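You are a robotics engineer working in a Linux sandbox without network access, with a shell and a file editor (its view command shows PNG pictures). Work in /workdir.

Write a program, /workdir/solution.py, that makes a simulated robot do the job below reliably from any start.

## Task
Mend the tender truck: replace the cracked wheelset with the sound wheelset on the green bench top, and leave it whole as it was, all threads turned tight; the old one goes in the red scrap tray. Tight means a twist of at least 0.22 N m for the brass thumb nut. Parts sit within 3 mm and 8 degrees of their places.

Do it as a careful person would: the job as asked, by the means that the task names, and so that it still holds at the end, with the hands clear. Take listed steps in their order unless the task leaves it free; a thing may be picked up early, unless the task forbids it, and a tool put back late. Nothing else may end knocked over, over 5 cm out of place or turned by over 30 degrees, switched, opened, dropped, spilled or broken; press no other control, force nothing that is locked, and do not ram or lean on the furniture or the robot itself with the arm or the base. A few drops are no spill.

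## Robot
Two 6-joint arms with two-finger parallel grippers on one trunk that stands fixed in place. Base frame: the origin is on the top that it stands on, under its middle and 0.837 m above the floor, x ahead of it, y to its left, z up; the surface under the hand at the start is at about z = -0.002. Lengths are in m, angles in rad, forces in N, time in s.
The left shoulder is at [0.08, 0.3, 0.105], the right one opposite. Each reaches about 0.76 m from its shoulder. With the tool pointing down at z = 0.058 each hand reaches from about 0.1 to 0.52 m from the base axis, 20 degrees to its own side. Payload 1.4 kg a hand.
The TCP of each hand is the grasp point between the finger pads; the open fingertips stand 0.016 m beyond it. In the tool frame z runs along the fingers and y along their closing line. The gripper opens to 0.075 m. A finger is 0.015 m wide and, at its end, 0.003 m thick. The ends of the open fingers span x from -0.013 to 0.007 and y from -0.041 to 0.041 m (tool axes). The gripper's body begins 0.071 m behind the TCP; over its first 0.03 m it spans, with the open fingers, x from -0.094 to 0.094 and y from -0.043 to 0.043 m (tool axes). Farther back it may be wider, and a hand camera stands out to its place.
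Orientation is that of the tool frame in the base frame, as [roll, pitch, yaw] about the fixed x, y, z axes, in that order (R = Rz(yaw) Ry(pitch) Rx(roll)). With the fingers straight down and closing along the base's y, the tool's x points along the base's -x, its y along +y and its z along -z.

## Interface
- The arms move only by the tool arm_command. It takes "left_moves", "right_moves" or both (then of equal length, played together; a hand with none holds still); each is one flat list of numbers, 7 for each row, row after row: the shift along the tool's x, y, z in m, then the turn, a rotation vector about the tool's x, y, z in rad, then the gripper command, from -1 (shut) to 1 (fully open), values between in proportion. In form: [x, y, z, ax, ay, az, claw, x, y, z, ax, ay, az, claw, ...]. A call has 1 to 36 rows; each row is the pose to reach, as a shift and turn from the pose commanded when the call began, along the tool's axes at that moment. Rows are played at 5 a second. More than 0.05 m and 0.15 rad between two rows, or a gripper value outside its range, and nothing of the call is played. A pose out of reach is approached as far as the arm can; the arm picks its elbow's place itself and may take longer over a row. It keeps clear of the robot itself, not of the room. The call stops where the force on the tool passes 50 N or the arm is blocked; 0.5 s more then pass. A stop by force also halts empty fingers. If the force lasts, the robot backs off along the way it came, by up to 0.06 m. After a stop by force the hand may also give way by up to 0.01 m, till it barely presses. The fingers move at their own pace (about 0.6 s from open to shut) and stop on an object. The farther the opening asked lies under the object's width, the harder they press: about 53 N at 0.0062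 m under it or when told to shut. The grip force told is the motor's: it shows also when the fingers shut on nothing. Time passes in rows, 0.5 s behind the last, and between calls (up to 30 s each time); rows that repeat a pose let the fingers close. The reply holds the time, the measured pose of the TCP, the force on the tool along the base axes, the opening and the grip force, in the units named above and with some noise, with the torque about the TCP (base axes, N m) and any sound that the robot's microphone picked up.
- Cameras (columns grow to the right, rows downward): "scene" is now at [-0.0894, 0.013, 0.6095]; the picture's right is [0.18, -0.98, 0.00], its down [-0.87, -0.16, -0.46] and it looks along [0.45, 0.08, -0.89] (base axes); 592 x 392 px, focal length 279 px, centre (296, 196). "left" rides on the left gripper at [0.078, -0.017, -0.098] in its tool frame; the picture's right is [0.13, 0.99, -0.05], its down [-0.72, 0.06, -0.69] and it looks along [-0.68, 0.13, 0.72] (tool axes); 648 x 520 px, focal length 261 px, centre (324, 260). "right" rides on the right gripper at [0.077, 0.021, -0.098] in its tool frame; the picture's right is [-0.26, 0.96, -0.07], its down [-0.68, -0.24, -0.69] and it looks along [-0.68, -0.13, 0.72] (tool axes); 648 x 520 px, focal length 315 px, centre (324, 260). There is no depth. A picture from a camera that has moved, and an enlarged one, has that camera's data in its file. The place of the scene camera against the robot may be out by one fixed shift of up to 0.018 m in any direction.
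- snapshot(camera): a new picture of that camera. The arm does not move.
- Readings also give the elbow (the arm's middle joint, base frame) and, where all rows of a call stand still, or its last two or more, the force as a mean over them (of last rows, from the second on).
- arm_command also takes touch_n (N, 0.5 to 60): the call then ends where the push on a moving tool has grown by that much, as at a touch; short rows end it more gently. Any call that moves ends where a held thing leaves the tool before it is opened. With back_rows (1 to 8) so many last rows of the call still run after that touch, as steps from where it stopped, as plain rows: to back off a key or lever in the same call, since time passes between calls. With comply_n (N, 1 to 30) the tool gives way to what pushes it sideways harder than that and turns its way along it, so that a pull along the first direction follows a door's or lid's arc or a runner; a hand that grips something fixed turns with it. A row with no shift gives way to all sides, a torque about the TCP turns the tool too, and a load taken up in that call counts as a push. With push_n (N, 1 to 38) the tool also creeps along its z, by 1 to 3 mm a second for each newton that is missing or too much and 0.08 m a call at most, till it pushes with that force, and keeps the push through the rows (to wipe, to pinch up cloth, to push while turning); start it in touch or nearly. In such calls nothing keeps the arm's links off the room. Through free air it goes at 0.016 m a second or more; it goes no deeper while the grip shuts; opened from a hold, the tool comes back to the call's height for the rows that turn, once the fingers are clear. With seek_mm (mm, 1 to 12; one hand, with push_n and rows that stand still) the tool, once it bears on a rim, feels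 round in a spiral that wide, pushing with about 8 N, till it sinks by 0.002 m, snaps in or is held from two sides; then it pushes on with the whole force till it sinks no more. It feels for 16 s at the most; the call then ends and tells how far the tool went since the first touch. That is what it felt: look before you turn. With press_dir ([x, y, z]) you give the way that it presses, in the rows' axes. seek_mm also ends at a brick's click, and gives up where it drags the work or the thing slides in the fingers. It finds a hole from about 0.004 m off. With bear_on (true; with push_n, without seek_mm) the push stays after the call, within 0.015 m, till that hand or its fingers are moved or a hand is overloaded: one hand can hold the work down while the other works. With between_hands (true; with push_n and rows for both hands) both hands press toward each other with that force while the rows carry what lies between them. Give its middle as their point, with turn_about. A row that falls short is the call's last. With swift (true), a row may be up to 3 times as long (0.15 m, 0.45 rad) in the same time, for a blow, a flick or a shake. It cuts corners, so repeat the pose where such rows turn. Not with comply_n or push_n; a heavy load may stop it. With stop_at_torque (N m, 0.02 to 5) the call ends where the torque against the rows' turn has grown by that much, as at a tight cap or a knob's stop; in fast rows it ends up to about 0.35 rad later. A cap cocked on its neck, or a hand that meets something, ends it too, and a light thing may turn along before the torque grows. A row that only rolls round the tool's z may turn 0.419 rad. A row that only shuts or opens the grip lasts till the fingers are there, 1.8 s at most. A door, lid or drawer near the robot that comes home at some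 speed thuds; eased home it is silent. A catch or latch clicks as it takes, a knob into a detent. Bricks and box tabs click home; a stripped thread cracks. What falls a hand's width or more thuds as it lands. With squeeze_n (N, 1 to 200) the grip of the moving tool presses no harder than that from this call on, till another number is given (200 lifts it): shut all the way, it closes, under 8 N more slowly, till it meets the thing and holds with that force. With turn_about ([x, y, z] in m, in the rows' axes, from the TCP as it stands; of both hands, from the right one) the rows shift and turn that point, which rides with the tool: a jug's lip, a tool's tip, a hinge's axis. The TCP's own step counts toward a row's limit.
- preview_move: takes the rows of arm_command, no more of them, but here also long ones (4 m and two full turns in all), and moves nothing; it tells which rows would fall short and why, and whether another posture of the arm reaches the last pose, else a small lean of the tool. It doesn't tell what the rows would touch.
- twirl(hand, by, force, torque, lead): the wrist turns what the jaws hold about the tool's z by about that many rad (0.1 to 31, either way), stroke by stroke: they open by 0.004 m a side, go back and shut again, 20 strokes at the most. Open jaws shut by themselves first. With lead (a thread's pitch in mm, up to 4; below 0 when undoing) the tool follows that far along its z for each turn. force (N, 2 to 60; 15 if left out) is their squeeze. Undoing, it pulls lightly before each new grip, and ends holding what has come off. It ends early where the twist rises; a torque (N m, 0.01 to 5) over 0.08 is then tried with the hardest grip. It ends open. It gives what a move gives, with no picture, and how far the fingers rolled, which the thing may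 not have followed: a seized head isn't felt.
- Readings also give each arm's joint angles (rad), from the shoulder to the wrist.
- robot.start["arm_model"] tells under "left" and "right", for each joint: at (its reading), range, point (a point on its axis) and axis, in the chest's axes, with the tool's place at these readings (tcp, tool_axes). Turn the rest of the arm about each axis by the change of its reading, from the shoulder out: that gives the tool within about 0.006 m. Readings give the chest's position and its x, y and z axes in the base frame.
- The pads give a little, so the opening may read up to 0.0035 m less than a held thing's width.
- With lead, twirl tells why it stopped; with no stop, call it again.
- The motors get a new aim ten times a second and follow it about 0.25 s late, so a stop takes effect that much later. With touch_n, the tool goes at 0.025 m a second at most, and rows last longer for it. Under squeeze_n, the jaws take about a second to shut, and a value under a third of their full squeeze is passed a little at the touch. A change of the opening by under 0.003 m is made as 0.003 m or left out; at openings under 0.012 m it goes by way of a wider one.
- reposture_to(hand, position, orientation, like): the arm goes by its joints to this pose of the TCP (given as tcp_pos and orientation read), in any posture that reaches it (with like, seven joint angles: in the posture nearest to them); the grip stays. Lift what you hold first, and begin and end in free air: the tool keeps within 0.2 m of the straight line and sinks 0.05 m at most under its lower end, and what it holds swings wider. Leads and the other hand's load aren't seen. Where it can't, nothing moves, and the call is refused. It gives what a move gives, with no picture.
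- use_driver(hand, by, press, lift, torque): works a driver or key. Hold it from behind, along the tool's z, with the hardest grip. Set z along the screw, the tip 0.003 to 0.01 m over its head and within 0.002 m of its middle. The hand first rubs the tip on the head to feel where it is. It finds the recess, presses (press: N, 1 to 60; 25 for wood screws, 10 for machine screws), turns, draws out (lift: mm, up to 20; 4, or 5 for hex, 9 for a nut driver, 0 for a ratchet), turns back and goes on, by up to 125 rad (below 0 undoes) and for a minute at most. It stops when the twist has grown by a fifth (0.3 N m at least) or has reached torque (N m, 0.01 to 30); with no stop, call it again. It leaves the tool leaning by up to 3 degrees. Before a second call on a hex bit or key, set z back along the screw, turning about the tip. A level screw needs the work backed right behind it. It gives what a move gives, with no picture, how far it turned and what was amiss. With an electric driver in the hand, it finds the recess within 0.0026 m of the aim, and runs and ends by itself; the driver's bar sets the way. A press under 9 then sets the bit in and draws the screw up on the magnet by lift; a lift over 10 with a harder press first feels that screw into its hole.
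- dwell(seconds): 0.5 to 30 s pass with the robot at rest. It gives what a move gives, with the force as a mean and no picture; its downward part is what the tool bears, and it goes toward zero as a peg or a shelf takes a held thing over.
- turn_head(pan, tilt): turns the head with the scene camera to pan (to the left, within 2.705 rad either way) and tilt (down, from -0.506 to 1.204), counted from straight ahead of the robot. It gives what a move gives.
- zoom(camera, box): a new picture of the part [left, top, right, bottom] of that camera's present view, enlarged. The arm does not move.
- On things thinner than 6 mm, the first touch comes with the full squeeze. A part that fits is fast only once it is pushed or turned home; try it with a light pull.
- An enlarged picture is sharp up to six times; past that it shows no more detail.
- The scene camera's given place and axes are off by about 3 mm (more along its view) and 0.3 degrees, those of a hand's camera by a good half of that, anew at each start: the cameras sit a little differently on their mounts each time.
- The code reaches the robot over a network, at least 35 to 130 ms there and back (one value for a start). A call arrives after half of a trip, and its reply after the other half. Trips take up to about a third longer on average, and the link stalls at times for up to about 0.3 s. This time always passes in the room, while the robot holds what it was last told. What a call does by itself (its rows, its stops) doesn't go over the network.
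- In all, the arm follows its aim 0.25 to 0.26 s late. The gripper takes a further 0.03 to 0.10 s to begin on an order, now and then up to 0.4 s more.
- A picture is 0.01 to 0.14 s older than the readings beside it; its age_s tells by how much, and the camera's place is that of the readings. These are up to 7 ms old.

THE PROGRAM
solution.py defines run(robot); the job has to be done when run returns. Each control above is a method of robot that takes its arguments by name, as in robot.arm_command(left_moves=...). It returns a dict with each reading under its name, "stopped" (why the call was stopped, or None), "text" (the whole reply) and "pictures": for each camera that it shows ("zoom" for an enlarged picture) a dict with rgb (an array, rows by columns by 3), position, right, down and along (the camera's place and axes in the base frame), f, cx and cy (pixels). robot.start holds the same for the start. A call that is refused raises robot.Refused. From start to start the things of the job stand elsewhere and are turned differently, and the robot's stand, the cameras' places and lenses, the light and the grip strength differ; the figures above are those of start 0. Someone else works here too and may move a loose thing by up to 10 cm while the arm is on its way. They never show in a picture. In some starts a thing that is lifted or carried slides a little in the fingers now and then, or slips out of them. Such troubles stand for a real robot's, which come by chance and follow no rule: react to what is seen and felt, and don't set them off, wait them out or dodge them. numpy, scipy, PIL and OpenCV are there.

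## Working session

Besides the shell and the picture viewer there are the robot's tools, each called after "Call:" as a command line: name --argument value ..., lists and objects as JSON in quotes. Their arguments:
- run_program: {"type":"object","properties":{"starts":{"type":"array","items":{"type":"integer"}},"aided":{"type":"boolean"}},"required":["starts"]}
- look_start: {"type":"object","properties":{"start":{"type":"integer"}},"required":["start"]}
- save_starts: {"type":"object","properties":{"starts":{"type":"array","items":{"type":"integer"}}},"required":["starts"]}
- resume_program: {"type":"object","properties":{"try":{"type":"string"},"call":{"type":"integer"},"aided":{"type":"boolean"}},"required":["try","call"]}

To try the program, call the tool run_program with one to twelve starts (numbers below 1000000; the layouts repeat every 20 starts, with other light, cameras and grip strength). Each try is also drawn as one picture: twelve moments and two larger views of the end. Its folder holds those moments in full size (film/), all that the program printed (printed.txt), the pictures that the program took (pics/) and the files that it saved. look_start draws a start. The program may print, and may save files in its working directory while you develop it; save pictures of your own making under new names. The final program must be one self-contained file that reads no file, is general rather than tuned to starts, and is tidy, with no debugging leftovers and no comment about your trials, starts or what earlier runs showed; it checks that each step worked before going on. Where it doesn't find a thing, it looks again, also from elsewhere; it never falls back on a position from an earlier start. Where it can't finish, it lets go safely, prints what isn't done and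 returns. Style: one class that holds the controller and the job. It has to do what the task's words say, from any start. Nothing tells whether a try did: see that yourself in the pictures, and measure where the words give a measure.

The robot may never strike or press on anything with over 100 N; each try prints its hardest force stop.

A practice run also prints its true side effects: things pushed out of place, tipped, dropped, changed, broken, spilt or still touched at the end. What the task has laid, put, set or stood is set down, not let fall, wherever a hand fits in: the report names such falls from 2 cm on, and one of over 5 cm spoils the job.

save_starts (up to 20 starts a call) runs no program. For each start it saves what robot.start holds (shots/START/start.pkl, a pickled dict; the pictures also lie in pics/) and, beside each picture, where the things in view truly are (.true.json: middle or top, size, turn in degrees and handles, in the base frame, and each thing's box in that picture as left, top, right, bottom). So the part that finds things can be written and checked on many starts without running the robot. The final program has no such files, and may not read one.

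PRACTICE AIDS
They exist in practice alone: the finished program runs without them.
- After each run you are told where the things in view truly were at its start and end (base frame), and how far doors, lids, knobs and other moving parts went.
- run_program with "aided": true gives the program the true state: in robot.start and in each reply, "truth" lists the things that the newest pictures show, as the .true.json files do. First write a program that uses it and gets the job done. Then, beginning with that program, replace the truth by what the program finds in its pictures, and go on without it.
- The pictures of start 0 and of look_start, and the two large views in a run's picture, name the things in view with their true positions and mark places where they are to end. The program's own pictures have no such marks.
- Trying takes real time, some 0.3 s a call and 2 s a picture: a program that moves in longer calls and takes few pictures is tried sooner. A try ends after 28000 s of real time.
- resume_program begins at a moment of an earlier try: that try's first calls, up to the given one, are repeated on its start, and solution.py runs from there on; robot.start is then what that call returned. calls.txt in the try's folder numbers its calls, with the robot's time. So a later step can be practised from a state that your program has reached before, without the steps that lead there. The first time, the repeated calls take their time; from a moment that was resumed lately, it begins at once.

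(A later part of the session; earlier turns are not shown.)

```bash
cd /workdir/dev; ls; wc -l p*.py; cat build.py
```

```text
a.png
b.sh
bak023
bak027
base0.py
base1.py
bench.pkl
bench.py
bench_make.py
build.py
cal.py
cal1.pkl
cal1.py
cal2.pkl
cal2.py
cal3.pkl
cal3.py
cal4.pkl
cal4.py
dbg.py
e.py
e1.py
e2.py
e3.py
e4.py
e5.py
ed.py
fin0.py
fin1.py
ins.py
kin.py
m0.png
m12.png
m18.png
m6.png
mont.py
o.sh
p1_geom.py
p1_more.py
p1_old.py
p1_shapes.py
p2_find.py
p2_vision.py
p3_motion.py
p4_job.py
p5_nut.py
pp.py
replay.py
sl.py
sm.py
sol.py
t1.py
t10.py
t11.py
t12.py
t13.py
t14.py
t15.py
t16.py
t2.py
t20.py
t21.py
t22.py
t3.py
t4.py
t5.py
t6.py
t7.py
t8.py
t9.py
table.py
x1.py
x2.py
x3.py
x4.py
x5.py
x6.py
x7.py
x8.py
x9.py
xa.py
xb.py
xc.py
  269 p1_geom.py
  123 p1_more.py
  185 p1_old.py
  114 p1_shapes.py
  245 p2_find.py
  295 p2_vision.py
  137 p3_motion.py
  373 p4_job.py
  176 p5_nut.py
   10 pp.py
 1927 total
import sys,os
os.chdir('/workdir/dev')
r=lambda f:open(f).read() if os.path.exists(f) else ''
s=r('p1_geom.py').replace('#SHAPES\n',r('p1_shapes.py'))+r('p1_more.py')+r('p2_vision.py')+r('p2_find.py')+r('p3_motion.py')+r('p4_job.py')+r('p5_nut.py')
open('sol.py','w').write(s)
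for f in sys.argv[1:]: s+='\n\n'+r(f)
open('../solution.py','w').write(s)
```

```bash
cd /workdir/dev; python3 build.py; cat sol.py | sed -n 1,620p
```

```text
"""Mend the tender truck: swap its cracked wheelset for the sound one.

The parts are tracked by fitting edge models to the cameras' pictures. One Kalman filter holds
their poses, their common size, and the errors of the arms' readings and of the camera mounts.
"""
from contextlib import suppress
from itertools import product
from operator import itemgetter
from types import SimpleNamespace

import cv2
import numpy as np
from scipy.spatial import ConvexHull, cKDTree
from scipy.spatial.transform import Rotation

MM = 1e-3
DEG = np.pi / 180
UP = np.array([0.0, 0.0, 1.0])
HANDS = ("left", "right")
SIDES = (-1, 1)
FINGERTIP = 0.016
DEAD_BANDS = np.array([3.5, 8, -12, 11, 5, 5]) * 1e-3
STROKE = 2.4
JAW_ROOM = 0.014
LOW_THINGS = 0.036
TILTS = (0, 8, 16, 24, 36, -8, -16, -24, -36)
ANYHOW = None
CELL = 0.0025
BENCH_GRID = np.stack(np.meshgrid(np.arange(-0.1, 0.699, CELL), np.arange(-0.6, 0.6, CELL), 0,
                                  indexing="ij"), axis=-1)[:, :, 0]


# ---------------------------------------------------------------- poses (4 x 4 matrices)

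def pose(shift=(0, 0, 0), turn=(0, 0, 0)):
    """The pose with this origin and this rotation vector or matrix."""
    result = np.eye(4)
    result[:3, :3] = turn if np.ndim(turn) == 2 else cv2.Rodrigues(np.array(turn, float))[0]
    result[:3, 3] = shift
    return result


def inverse(frame):
    return pose(-frame[:3, :3].T @ frame[:3, 3], frame[:3, :3].T)


def carry(frame, points):
    return np.asarray(points) @ frame[:3, :3].T + frame[:3, 3]


def turn_of(frame):
    return Rotation.from_matrix(frame[:3, :3]).as_rotvec()


def angle_between(first, second):
    return np.linalg.norm(turn_of(first @ inverse(second)))


def differ(first, second, shift, turn):
    """Whether two poses are more than so many millimetres or degrees apart."""
    return np.linalg.norm((first - second)[:3, 3]) > shift * MM or angle_between(first, second) > turn * DEG


def doubt(shift, turn):
    """Six standard deviations, from millimetres and degrees (one for all axes, or three)."""
    return np.r_[np.ones(3) * shift * MM, np.ones(3) * turn * DEG] + 1e-6


def raised(frame, height):
    return pose(height * UP) @ frame


def backed(tool, distance):
    return tool @ pose(-distance * UP)


def between(start, end, share):
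    turn = pose(turn=share * turn_of(end @ inverse(start))) @ start
    return pose(start[:3, 3] + share * (end - start)[:3, 3], turn[:3, :3])


def grip_pose(tips, heading, tilt=0.0):
    """The tool pose with the fingertips at a point, facing a heading and tilted forward."""
    return backed(pose(tips, heading * UP) @ pose(turn=(0, np.pi - tilt, 0)), FINGERTIP)


def heading_of(frame, axis=0):
    return np.arctan2(frame[1, axis], frame[0, axis])


def unit(vectors):
    return vectors / np.maximum(np.linalg.norm(vectors, axis=-1, keepdims=True), 1e-12)


# ---------------------------------------------------------------- shapes (convex solids, in mm)

def solid(corners=None, edges=(), drum=None):
    """A convex solid: its bounding planes, its edge samples and, if round, its axis and radius."""
    planes = [] if corners is None else [np.unique(ConvexHull(corners).equations.round(6), axis=0)]
    return SimpleNamespace(planes=planes, edges=np.vstack([np.zeros((0, 6)), *edges]),
                           drums=[drum] if drum else [])


def union(*solids):
    return SimpleNamespace(planes=[p for s in solids for p in s.planes],
                           edges=np.vstack([s.edges for s in solids]),
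                           drums=[d for s in solids for d in s.drums])


def line(start, end):
    """Samples of a straight edge: each row is a point and the step to the next one."""
    start, end = np.asarray(start, float), np.asarray(end, float)
    count = 1 + int(np.linalg.norm(end - start) / np.pi)
    step = (end - start) / count
    points = start + np.outer(np.arange(count) + 0.5, step)
    return np.hstack([points, np.tile(step, (count, 1))])


def spokes(axis, radius, count):
    first = unit(np.cross(axis, [0.6, 0.7, 0.3]))
    second = np.cross(unit(axis), first)
    angle = np.arange(count)[:, None] * 2 * np.pi / count
    return radius * (np.cos(angle) * first + np.sin(angle) * second)


def circle(middle, radius, axis=UP):
    rim = spokes(axis, radius, max(14, int(2 * radius)))
    return np.hstack([rim + middle, np.cross(unit(axis), rim) * 2 * np.pi / len(rim)])


def loop(corners):
    return [line(a, b) for a, b in zip(corners, np.roll(corners, 1, 0))]


def prism(polygon, axis, low, high):
    below, above = (np.insert(np.array(polygon, float), axis, level, 1) for level in (low, high))
    return solid(np.vstack([below, above]), [*loop(below), *loop(above), *map(line, below, above)])


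def box(x0, x1, y0, y1, z0, z1):
    return prism([(x0, y0), (x1, y0), (x1, y1), (x0, y1)], 2, z0, z1)


def cylinder(start, end, radius):
    start, end = np.asarray(start, float), np.asarray(end, float)
    rim = spokes(end - start, radius, 20)
    return solid(np.vstack([start + rim, end + rim]),
                 [circle(middle, radius, end - start) for middle in (start, end)],
                 (start, end, radius))


def bare(shape):
    """The shape without its edges: it only hides what lies behind it."""
    return SimpleNamespace(planes=shape.planes, edges=shape.edges[:0], drums=[])


def slab(x0, x1, y0, y1, z0, z1):
    """A box of which only the top face stands out."""
    top = loop([(x0, y0, z1), (x1, y0, z1), (x1, y1, z1), (x0, y1, z1)])
    return union(bare(box(x0, x1, y0, y1, z0, z1)), solid(edges=top))


def peg(x, radius, tip_radius, height):
    return union(cylinder((x, 0, 0), (x, 0, height - 1.8), radius),
                 solid(edges=[circle((x, 0, height), tip_radius)]))


def edges_seen_from(shape, eye):
    """The sharp edges of a shape and the outlines of its round solids."""
    edges = [shape.edges]
    for start, end, radius in shape.drums:
        axis = unit(end - start)
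        out = eye - start - axis * ((eye - start) @ axis)
        cosine = radius / max(np.linalg.norm(out), 1e-9)
        if cosine < 1:
            for side in (-1, 1):
                spoke = cosine * unit(out) + side * np.sqrt(1 - cosine**2) * np.cross(axis, unit(out))
                edges.append(line(start + radius * spoke, end + radius * spoke))
    return np.vstack(edges)


def hidden_by(shape, points, eye, margin):
    """Which points the shape, grown by the margin, hides from the eye."""
    hidden = np.zeros(len(points), bool)
    for planes in shape.planes:
        depth = points @ planes[:, :3].T + planes[:, 3] - margin
        rate = (eye - points) @ planes[:, :3].T
        crossing = -depth / np.where(np.abs(rate) < 1e-9, 1e-9, rate)
        enter = np.where(rate <= -1e-9, crossing, 0).max(1).clip(0)
        hidden |= enter < np.where(rate > -1e-9, crossing, 1).min(1).clip(None, 1)
    return hidden


# The kit's proportions; its true size is measured. The origin of the truck is the
# foot of the stud, with x along the truck. A wheelset's axle lies along its y.
KEEPER_LENGTH, KEEPER_WIDTH, KEEPER_THICKNESS = 140, 46, 9
NUT_HEIGHT, NUT_WIDTH, COLLAR_HEIGHT = 15, 26, 4
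STUD_HEIGHT, DOWEL_HEIGHT = 19.4, 6.6
PITCH = 1
AXLE_X, AXLE_Z = 54, -5.4
FLANGE_RADIUS, WHEEL_INSIDE, WHEEL_OUTSIDE = 24.8, 28.9, 42
JIG_DEPTH = 55.5
WHEELSETS = ("cracked", "sound", "spare")
ASSEMBLY = ("truck", "nut", "keeper", "cracked", "sound")

WHEELSET = union(
    cylinder((0, -WHEEL_INSIDE, 0), (0, WHEEL_INSIDE, 0), 3),
    *[cylinder((0, side * inner, 0), (0, side * outer, 0), radius) for side in SIDES
      for inner, outer, radius in ((WHEEL_INSIDE, 31.9, FLANGE_RADIUS), (31.9, WHEEL_OUTSIDE, 22),
                                   (WHEEL_OUTSIDE, 43.9, 4.9))])
SHAPES = {
    "jig": union(
        box(-114.7, 114.7, -49.8, 49.8, 0, 7.3),
        *[box(end * 88.7, end * 99.7, -25.7, 25.7, 7.3, 19.1) for end in SIDES],
        *[box(end * 70.2, end * 87.8, side * 25.7, side * 36.7, 7.3, 17.1)
          for end in SIDES for side in SIDES]),
    "truck": union(
        box(-88, 88, -25, 25, -48.2, -40),
        slab(-26, 26, -17, 17, -40, 0),
        *[slab(-48.8, 48.8, side * 17, side * 25, -9, 0) for side in SIDES],
        *[slab(end * 59.2, end * 71, side * 17, side * 25, -9, 0) for end in SIDES for side in SIDES],
        *[bare(prism([(-87, -40), (87, -40), (75, -9), (-75, -9)], 1, side * 17, side * 25))
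          for side in SIDES],
        *[solid(edges=loop([(-20, y, -32), (20, y, -32), (20, y, -10), (-20, y, -10)]))
          for y in (-25, 25)],
        peg(0, 3, 2, STUD_HEIGHT), peg(-20, 2.5, 1.4, DOWEL_HEIGHT), peg(20, 2.5, 1.4, DOWEL_HEIGHT)),
    "keeper": union(
        box(-KEEPER_LENGTH / 2, KEEPER_LENGTH / 2, -KEEPER_WIDTH / 2, KEEPER_WIDTH / 2, 0, KEEPER_THICKNESS),
        solid(edges=[circle((x, 0, z), radius) for z in (0, KEEPER_THICKNESS)
                     for x, radius in ((-20, 2.75), (0, 3.3), (20, 2.75))])),
    "nut": union(cylinder(COLLAR_HEIGHT * UP, NUT_HEIGHT * UP, NUT_WIDTH / 2),
                 cylinder((0, 0, 0), COLLAR_HEIGHT * UP, 7.8),
                 solid(edges=[circle((0, 0, z), 2.9) for z in (0, NUT_HEIGHT)])),
    **dict.fromkeys(WHEELSETS, WHEELSET),
}

# The robot's own parts: the plates that its arms stand on, and its grippers.
PLATES = solid(edges=[line((xa, side * ya, 0), (xb, side * yb, 0)) for side in SIDES
                      for xa, ya, xb, yb in ((102.5, 190, 102.5, 260), (17, 408.6, 70, 408.6),
                                             (16, 190, 16, 408), (17, 189.3, 102, 189.3))])


def gripper_shape(gap):
    """The gripper in the tool frame; its edges are the fingers' outline in the hand's camera."""
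    tip = [(6, 0, 16), (-6, 0, 16), (6, 3, 16), (-6, 3, 16),
           (7, 0, -15), (-30, 0, -15), (7, 8, -15), (-30, 8, -15)]
    shank = [*tip[4:], (7, 0, -55), (7, 25, -55), (-60, 0, -55), (-60, 20, -55)]
    slide = [(x, y, z) for x in (-92, 7) for y in (0, 25) for z in (-55, -78)]
    outline = [((5, 0, 15.5), (-4, 0, 15.5)), ((-9.3, 0, 12), (-32.9, 0, -20)),
               ((6.5, 3.1, 10), (6.5, 7.5, -14)), ((6.5, 9.5, -18), (6.5, 22.8, -50))]
    out = np.array([0, gap / MM / 2, 0])
    fingers = []
    for side in SIDES:
        fingers += [solid((piece + out) * [1, side, 1]) for piece in (tip, shank, slide)]
        fingers.append(solid(edges=[line(*(ends + out) * [1, side, 1]) for ends in outline]))
    reach = max(45, out[1] + 26)
    return union(*fingers, bare(box(-92, 2, -reach, reach, -100, -69)))


def gripper_underside(gap):
    """Points of the fingers' slides and of the camera that come near to what lies below."""
    slides = [(x, y, -55) for x in np.linspace(-94, 7, 9) for y in np.linspace(-1, 1, 9) * (gap / MM / 2 + 26)]
    camera = [(x, y, -80) for x in (60, 80, 105) for y in (-40, -20, 0, 20, 40)]
    return np.array(slides + camera) * MM


def finger_points(gap):
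    """Points of the fingers' tips, with the room that they sweep in closing, and of their backs."""
    tips = [(x, y, z) for x, z in ((6, 16), (0, 16), (-6, 16), (-12, 8)) for y in (-4, 3)]
    backs = [(x, 7 + 17 * k, -55 * k) for k in np.linspace(0, 1, 7) for x in (9, -21 - 43 * k)]
    return np.array([(x, side * (gap / MM / 2 + y), z) for x, y, z in tips + backs for side in SIDES]) * MM


def holds(points, turn=(0, 0, 0), step=180):
    """Places on a part for the fingertips; the fingers come down their z and close along their y."""
    return [pose(point, np.multiply(turn, DEG)) @ pose(turn=heading * DEG * UP)
            for point in points for heading in range(0, 360, step)]


# For each part: its holds, its widths along its axes there, the turns with which it fits its seat,
# how far it has to go straight up from there, at what height it is clear of the truck, the room it
# takes up, and how surely it is laid down.
WHEELSET_HANDLING = SimpleNamespace(
    holds=[*holds([(0, -35.5, 11), (0, 35.5, 11)]),
           *holds([(0, -26, 0)], (90, 0, 0), 30), *holds([(0, 26, 0)], (-90, 0, 0), 30)],
    widths=(2 * FLANGE_RADIUS, 13, 2 * FLANGE_RADIUS), turns=(0, 180), lift=12, clear=32,
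    spine=[(0, -32, 0), (0, 32, 0)], play=doubt((2, 2, 2.5), (1, 0, 3)))
HANDLING = {
    "nut": SimpleNamespace(
        holds=[*holds([(0, 0, 3.5)], step=30), *holds([(0, 0, 12)], (180, 0, 0), 30),
               *holds([(-5, 0, 7.5)], (0, 90, 0))],
        widths=(NUT_WIDTH, NUT_WIDTH, NUT_HEIGHT), turns=range(0, 360, 30), lift=7, clear=7,
        spine=[(0, 0, 0)], play=doubt((2, 2, 0.5), (0.3, 0.3, 0))),
    "keeper": SimpleNamespace(
        holds=[hold for x in (0, -20, 20, -40, 40) for hold in (
            *holds([(x, 0, 2)]), *holds([(x, -9, 4.5)], (90, 0, 0)), *holds([(x, 9, 4.5)], (-90, 0, 0)))],
        widths=(KEEPER_LENGTH, KEEPER_WIDTH, KEEPER_THICKNESS), turns=[0], lift=22, clear=22,
        spine=[(-52, 0, 0), (0, 0, 0), (52, 0, 0)], play=doubt((2, 2, 0.5), (0.3, 0.3, 2))),
    **dict.fromkeys(WHEELSETS, WHEELSET_HANDLING),
}

# How far a part may be off between two looks: in the fingers, where it was found, or in its seat.
HELD_PLAY, FOUND_PLAY = doubt(1, 1.5), doubt((3, 3, 4), 3)
SEAT_PLAY = {"truck": doubt((0.5, 0.7, 0.3), (0.4, 0.1, 0.3)),
             "nut": doubt((0.2, 0.2, 0.7), (0.3, 0.3, 0)), "keeper": doubt(0.2, (0.1, 0.1, 0.5)),
             **dict.fromkeys(WHEELSETS, doubt((0.3, 2, 0.3), (0.3, 0, 0.6)))}


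# ---------------------------------------------------------------- pictures

def camera_pose(picture):
    axes = np.c_[picture["right"], picture["down"], picture["along"]]
    return pose(picture["position"], Rotation.from_matrix(axes).as_matrix())


def project(picture, points):
    """Pixel indices of points that are given in the camera's axes."""
    centre = np.array([picture["cx"], picture["cy"]]) - 0.5
    return centre + picture["f"] * points[..., :2] / np.maximum(points[..., 2:], 1e-3)


def rays_through(picture, pixels):
    """The points, one metre ahead in the camera's axes, that these pixels show."""
    return np.insert((pixels - project(picture, UP)) / picture["f"], 2, 1, axis=-1)


def edge_peaks(image, pixels, normals, reach):
    """Offsets and strengths of the colour steps along each normal."""
    offsets = np.arange(-reach - 2, reach + 3)
    grid = pixels[:, None] + offsets[:, None] * normals[:, None]
    along = (normals[:, ::-1] * [-1, 1])[:, None]
    profile = sum(cv2.remap(image, (grid + k * along).astype(np.float32), None, cv2.INTER_CUBIC,
                            borderMode=cv2.BORDER_REPLICATE) for k in (-1.2, 0, 1.2)) / 3
    slope = np.linalg.norm(profile[:, 2:] - profile[:, :-2], axis=2) / 2
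    before, here, after = slope[:, :-2], slope[:, 1:-1], slope[:, 2:]
    peak = (here > before) & (here >= after)
    peak &= here > 0.35 * cv2.dilate(slope, np.ones((1, 7), np.uint8))[:, 1:-1]
    fraction = 0.5 * (after - before) / np.maximum(2 * here - before - after, 1e-6)
    return offsets[2:-2] + np.where(peak, fraction, 0), peak * here


def nearest_edges(image, pixels, normals, tolerance):
    """For each sample: the offset of its edge, the trust in it, and whether it is a close hit."""
    offsets, slopes = edge_peaks(image, pixels, normals, int(3 * tolerance + 1))
    trust = np.clip((slopes - 3) / 12, 0, 1) / (1 + (offsets / tolerance) ** 2) ** 2
    hit = np.clip((slopes - 2.5) / 4, 0, 1) * np.exp(-0.5 * (offsets / 0.9) ** 2)
    best = np.arange(len(pixels)), trust.argmax(1)
    return offsets[best], trust[best], hit.max(1)


def unrivalled(pixels, normals, lengths, offsets):
    """Which of the found steps lie nearer to their own sample than to a parallel edge."""
    found = pixels + offsets[:, None] * normals
    rivals = cKDTree(pixels).query(found, k=list(range(1, min(6, len(pixels)) + 1)))[1]
    apart = found[:, None] - pixels[rivals]
    across = np.abs((apart * normals[rivals]).sum(2))
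    beside = np.linalg.norm(apart, axis=2) < 0.6 * lengths[rivals] + across
    parallel = np.abs((normals[:, None] * normals[rivals]).sum(2)) > 0.9
    return ~(beside & parallel & (across < np.abs(offsets)[:, None] - 0.3)).any(1)


def edge_maps(image, mask=True):
    """For each of eight directions, how far each pixel is from an edge that faces that way."""
    smooth = cv2.GaussianBlur(image, (0, 0), 0.8)
    gx, gy = (cv2.Sobel(smooth, cv2.CV_32F, *order) for order in ((1, 0), (0, 1)))
    edges = cv2.Canny(gx.astype(np.int16), gy.astype(np.int16), 22, 48, L2gradient=True) > 0
    facing = np.arctan2(2 * (gx * gy).sum(2), (gx * gx - gy * gy).sum(2))
    maps = []
    for k in range(8):
        alike = edges & mask & (np.cos(facing - k * np.pi / 4) > np.cos(40 * DEG))
        maps.append(cv2.distanceTransform((~alike).astype(np.uint8), cv2.DIST_L2, 3))
    return np.minimum(maps, 200)


def edge_support(maps, pixels, normals, weights, spread):
    """How well each of many placings of the same samples lies on edges."""
    direction = np.round(np.arctan2(normals[:, 1], normals[:, 0]) * 8 / np.pi).astype(int) % 8
    height, width = maps.shape[1:]
    column, row = np.moveaxis(np.int32(pixels + 0.5), -1, 0)
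    inside = (column >= 0) & (column < width) & (row >= 0) & (row < height)
    distances = maps.take((direction * height + row) * width + column, mode="clip")
    return np.where(inside, np.exp(-0.5 * (distances / spread) ** 2), 0.25) @ weights / weights.sum()

def zoom_box(picture, middle, width):
    """The pixel box of this width in metres round a point in the camera's axes, if it is smaller."""
    whole = np.array(picture["rgb"].shape[1::-1])
    share = max(picture["f"] * width / max(middle[2], 0.01) / whole[0], 1 / 6)
    if share > 0.9:
        return None
    corner = np.clip(project(picture, middle) - share * whole / 2, 0, (1 - share) * whole)
    return [int(value) for value in (*corner, *(corner + share * whole))]


def colour_masks(rgb):
    """Which pixels are of the green bench, of something red, of wood or brass, and of brass alone."""
    red, green, blue = np.moveaxis(cv2.GaussianBlur(rgb.astype(np.float32), (0, 0), 0.8) + 4, 2, 0)
    return SimpleNamespace(green=(green > 1.08 * red) & (green > 0.97 * blue) & (red < 190),
                           red=(red > 1.8 * green) & (blue > 0.65 * green) & (red > 1.5 * blue),
                           warm=(red > 0.97 * green) & (red > 1.1 * blue),
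                           brass=(blue < 0.7 * green - 10) & (green > 0.62 * red) & (green < 1.12 * red))


def room_within(mask):
    """How far each cell of the bench grid is from the mask's border, specks aside."""
    mask = cv2.morphologyEx(np.uint8(mask), cv2.MORPH_CLOSE, np.ones((5, 5), np.uint8))
    return CELL * cv2.distanceTransform(mask, cv2.DIST_L2, 3)


def grid_cells(points):
    """The indices of these points in the bench grid."""
    cells = np.round((points - BENCH_GRID[0, 0])[..., :2] / CELL).astype(int)
    return tuple(np.moveaxis(cells.clip(0, np.array(BENCH_GRID.shape[:2]) - 1), -1, 0))


def disc(radius):
    return cv2.getStructuringElement(cv2.MORPH_ELLIPSE, (1 + 2 * round(radius / CELL),) * 2)


def grown(mask, radius):
    return cv2.dilate(np.uint8(mask), disc(radius)) > 0


def density(mask, radius):
    """The share of the mask within this radius of each cell of the bench grid."""
    return cv2.filter2D(np.float32(mask), -1, np.float32(disc(radius)) / disc(radius).sum())


def stoutness(pixels):
    """One for an outline that tells a part's shape, and less for a mere strip."""
    long, short = np.linalg.svd(pixels - pixels.mean(0), compute_uv=False)
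    return min(1, 4 * short / long)


def matrix_root(cov):
    values, vectors = np.linalg.eigh(cov)
    return vectors * np.sqrt(values.clip(0))


# ---------------------------------------------------------------- the arms' joints

def joint_chain(model, chest):
    used = np.linalg.norm(model["axis"], axis=1) > 0.5
    axes = Rotation.from_matrix(np.transpose(model["tool_axes"])).as_matrix()
    limits = np.array(model["range"])[used]
    limits[1, 0] = -0.4  # leaning farther back would swing the elbow out into the room behind
    return SimpleNamespace(used=used, rest=np.array(model["at"])[used], limits=limits,
                           points=np.add(model["point"], chest)[used],
                           axes=unit(np.array(model["axis"])[used]),
                           tool=pose(np.add(model["tcp"], chest), axes))


def forward(chain, angles):
    """The tool's pose and the joints' points and axes at these angles."""
    frame, points, axes = pose(), [], []
    for point, axis, angle in zip(chain.points, chain.axes, angles - chain.rest):
        points.append(carry(frame, point))
        axes.append(frame[:3, :3] @ axis)
        turn = pose(turn=axis * angle)
        turn[:3, 3] = point - turn[:3, :3] @ point
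        frame = frame @ turn
    return frame @ chain.tool, np.array(points), np.array(axes)


def joint_angles(chain, target, margin=0.035):
    """The angles that reach a pose this far within the joints' limits, or None."""
    angles = chain.rest.copy()
    out = target[:3, 3] - chain.points[0]
    bearing = np.arctan2(out[1], out[0])
    heading = np.arctan2(-target[0, 1], target[1, 1]) - bearing
    angles[0] = bearing * chain.axes[0, 2]
    angles[-1] = np.arctan2(np.sin(heading), np.cos(heading)) * chain.axes[-1, 2]
    for _ in range(15):
        angles = np.clip(angles, chain.limits[:, 0] + margin, chain.limits[:, 1] - margin)
        tool, points, axes = forward(chain, angles)
        error = np.r_[target[:3, 3] - tool[:3, 3], 0.3 * turn_of(target @ inverse(tool))]
        if np.linalg.norm(error) < 0.3 * MM:
            return angles
        rates = np.hstack([np.cross(axes, tool[:3, 3] - points), 0.3 * axes])
        step = rates @ np.linalg.solve(rates.T @ rates + 1e-5 * np.eye(6), error)
        angles = angles + step * min(1, 0.5 / np.abs(step).max())
    return None


def strain(chain, targets):
    """A rough cost of these poses for an arm; infinite where they are plainly out of its reach."""
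    x, y, _ = np.moveaxis(targets[..., :3, 3] - chain.points[0], -1, 0)
    reach, off_other_arm = np.hypot(x, y), np.hypot(x, y + 2 * chain.points[0, 1])
    roll = np.abs(np.angle((targets[..., 1, 1] - 1j * targets[..., 0, 1]) / (x + 1j * y)))
    cost = (roll / 1.5) ** 4 + ((reach - 0.31) / 0.15) ** 2
    return np.where((roll < 2.3) & (reach > 0.12) & (reach < 0.66) & (off_other_arm > 0.19), cost, np.inf)


def claw_for(gap):
    return min(gap / 0.0375 - 1, 1)


def arm_shape(arm, angles):
    """The arm's links and its camera bracket in the base frame."""
    tool, joints, _ = forward(arm.chain, np.array(angles)[arm.chain.used])
    palm, root = carry(tool, [(-0.044, 0, -0.09), (-0.02, 0, -0.125)])
    lens, back = carry(tool @ arm.mount, [(0, 0, 0.005), (0, 0, -0.035)])
    links = [(joints[1], joints[2], 45), (joints[2], joints[3], 50), (joints[3], joints[4], 50),
             (joints[5], joints[3], 50), (palm, joints[5], 34), (root, back, 12), (lens, back, 20)]
    return union(*[solid(np.vstack([end / MM + spokes(b - a, radius, 8) for end in (a, b)]))
                   for a, b, radius in links])


class TruckMender:
    """The controller and the job."""

    def __init__(self, robot):
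        self.robot = robot
        self.reading = robot.start
        self.random = np.random.default_rng(0)
        self.frames = {}
        self.scale = 1.0
        self.cov = np.array([[0.06**2]])
        self.lenses = dict(robot.start["pictures"])
        self.gains = dict.fromkeys(self.lenses, 1)
        self.arms = {}
        self.bare_room = np.zeros(BENCH_GRID.shape[:2])
        self.tall = self.bare_room > 0
        self.first_sight = self.tray_size = None
        self.setbacks = 0
        self.seats = {"truck": (0, 0, JIG_DEPTH), "nut": (0, 0, KEEPER_THICKNESS), "keeper": (0, 0, 0),
                      "cracked": (AXLE_X, 0, AXLE_Z), "sound": (-AXLE_X, 0, AXLE_Z)}
        self.place("plates", pose(), None, doubt(0, 0), PLATES)
        self.place("bench", pose((0, 0, -4 * MM)), None, doubt((0, 0, 4), 0))
        for hand in HANDS:
            read = self.read_pose(hand)
            mount = inverse(read) @ camera_pose(self.lenses[hand])
            chain = joint_chain(robot.start["arm_model"][hand], robot.start["chest position"])
            self.arms[hand] = SimpleNamespace(chain=chain, mount=mount, read=read, aim=read, claw=1.0,
                                              trim=np.zeros(3), error=pose())
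            self.place(hand, read, None, doubt(6, 2.5))
            self.place(hand + " camera", mount, hand, doubt(1.8, 0.17))
            self.place(hand + " arm", pose(), None, doubt(0, 0))

    # ------------------------------------------------------------ the belief

    def place(self, name, frame, parent, deviation, shape=None):
        """Put a thing at a pose in its parent's frame, forgetting what was known of it."""
        if name in self.frames:
            slot = self.frames[name].slot
        else:
            slot = slice(len(self.cov), len(self.cov) + 6)
            self.cov = np.pad(self.cov, (0, 6))
        self.frames[name] = SimpleNamespace(pose=frame, parent=parent, slot=slot,
                                            shape=SHAPES.get(name, shape))
        self.cov[slot] = self.cov[:, slot] = 0
        self.loosen(name, deviation)

    def loosen(self, name, deviation):
        slot = self.frames[name].slot
        self.cov[slot, slot] += np.diag(deviation**2)

    def seat(self, name, play=1):
        """Take a thing to be in its seat."""
        parent = "jig" if name == "truck" else "truck"
        self.place(name, pose(np.multiply(self.seats[name], MM)), parent, play * SEAT_PLAY[name])

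    def unsettle(self, name, play):
        """Allow for a thing having shifted a little since it was last seen."""
        frame = self.frames[name]
        if frame.parent in ("jig", "truck"):
            self.seat(name, play)
        elif name in HANDLING:
            loose = FOUND_PLAY if frame.parent is None else HANDLING[name].play
            self.place(name, frame.pose, frame.parent, play * (HELD_PLAY if frame.parent in HANDS else loose))

    def resting(self, name, turn):
        """The pose of a part that is turned by this matrix and has its lowest point at height zero."""
        return pose(-(SHAPES[name].edges[:, :3] @ turn[2]).min() * self.size(name) * UP, turn)

    def relative(self, name, parent):
        frame = inverse(self.world(parent)) @ self.world(name)
        return pose(frame[:3, 3] * MM / self.size(parent), frame[:3, :3])

    def size(self, name):
        """Metres for each unit of a thing's shape."""
        return MM * self.scale if name in SHAPES else MM

    def lineage(self, name):
        return [] if name is None else [name] + self.lineage(self.frames[name].parent)

    def world(self, name):
        if name is None:
            return pose()
        frame = self.frames[name]
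        shift = frame.pose[:3, 3] * self.size(frame.parent) / MM
        return self.world(frame.parent) @ pose(shift, frame.pose[:3, :3])

    def spot(self, name, point=(0, 0, 0), turn=(0, 0, 0)):
        """The pose in the base frame of a place on a thing."""
        return self.world(name) @ pose(np.multiply(point, self.size(name)), turn)

    def rim_points(self, name):
        return carry(self.world(name), SHAPES[name].edges[:, :3] * self.size(name))

    def things(self, but=None):
        """The known things of the job that no hand holds."""
        return [name for name, frame in self.frames.items()
                if name in SHAPES and name != but and frame.parent not in HANDS]

    def held(self, hand):
        return [name for name, frame in self.frames.items() if name in SHAPES and frame.parent == hand]

    def covered(self, points, but, margin):
        """Which points lie in or under a known thing that is grown by the margin."""
        under = np.zeros(len(points), bool)
        for name in self.things(but):
            local = carry(inverse(self.world(name)), [*points, points[0] + 10 * UP]) / self.size(name)
            under |= hidden_by(SHAPES[name], local[:-1], local[-1], margin)
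        return under

    def belief(self):
        frames = {name: SimpleNamespace(**vars(frame)) for name, frame in self.frames.items()}
        return SimpleNamespace(frames=frames, scale=self.scale, cov=self.cov.copy())

    def adopt(self, belief, change=None):
```

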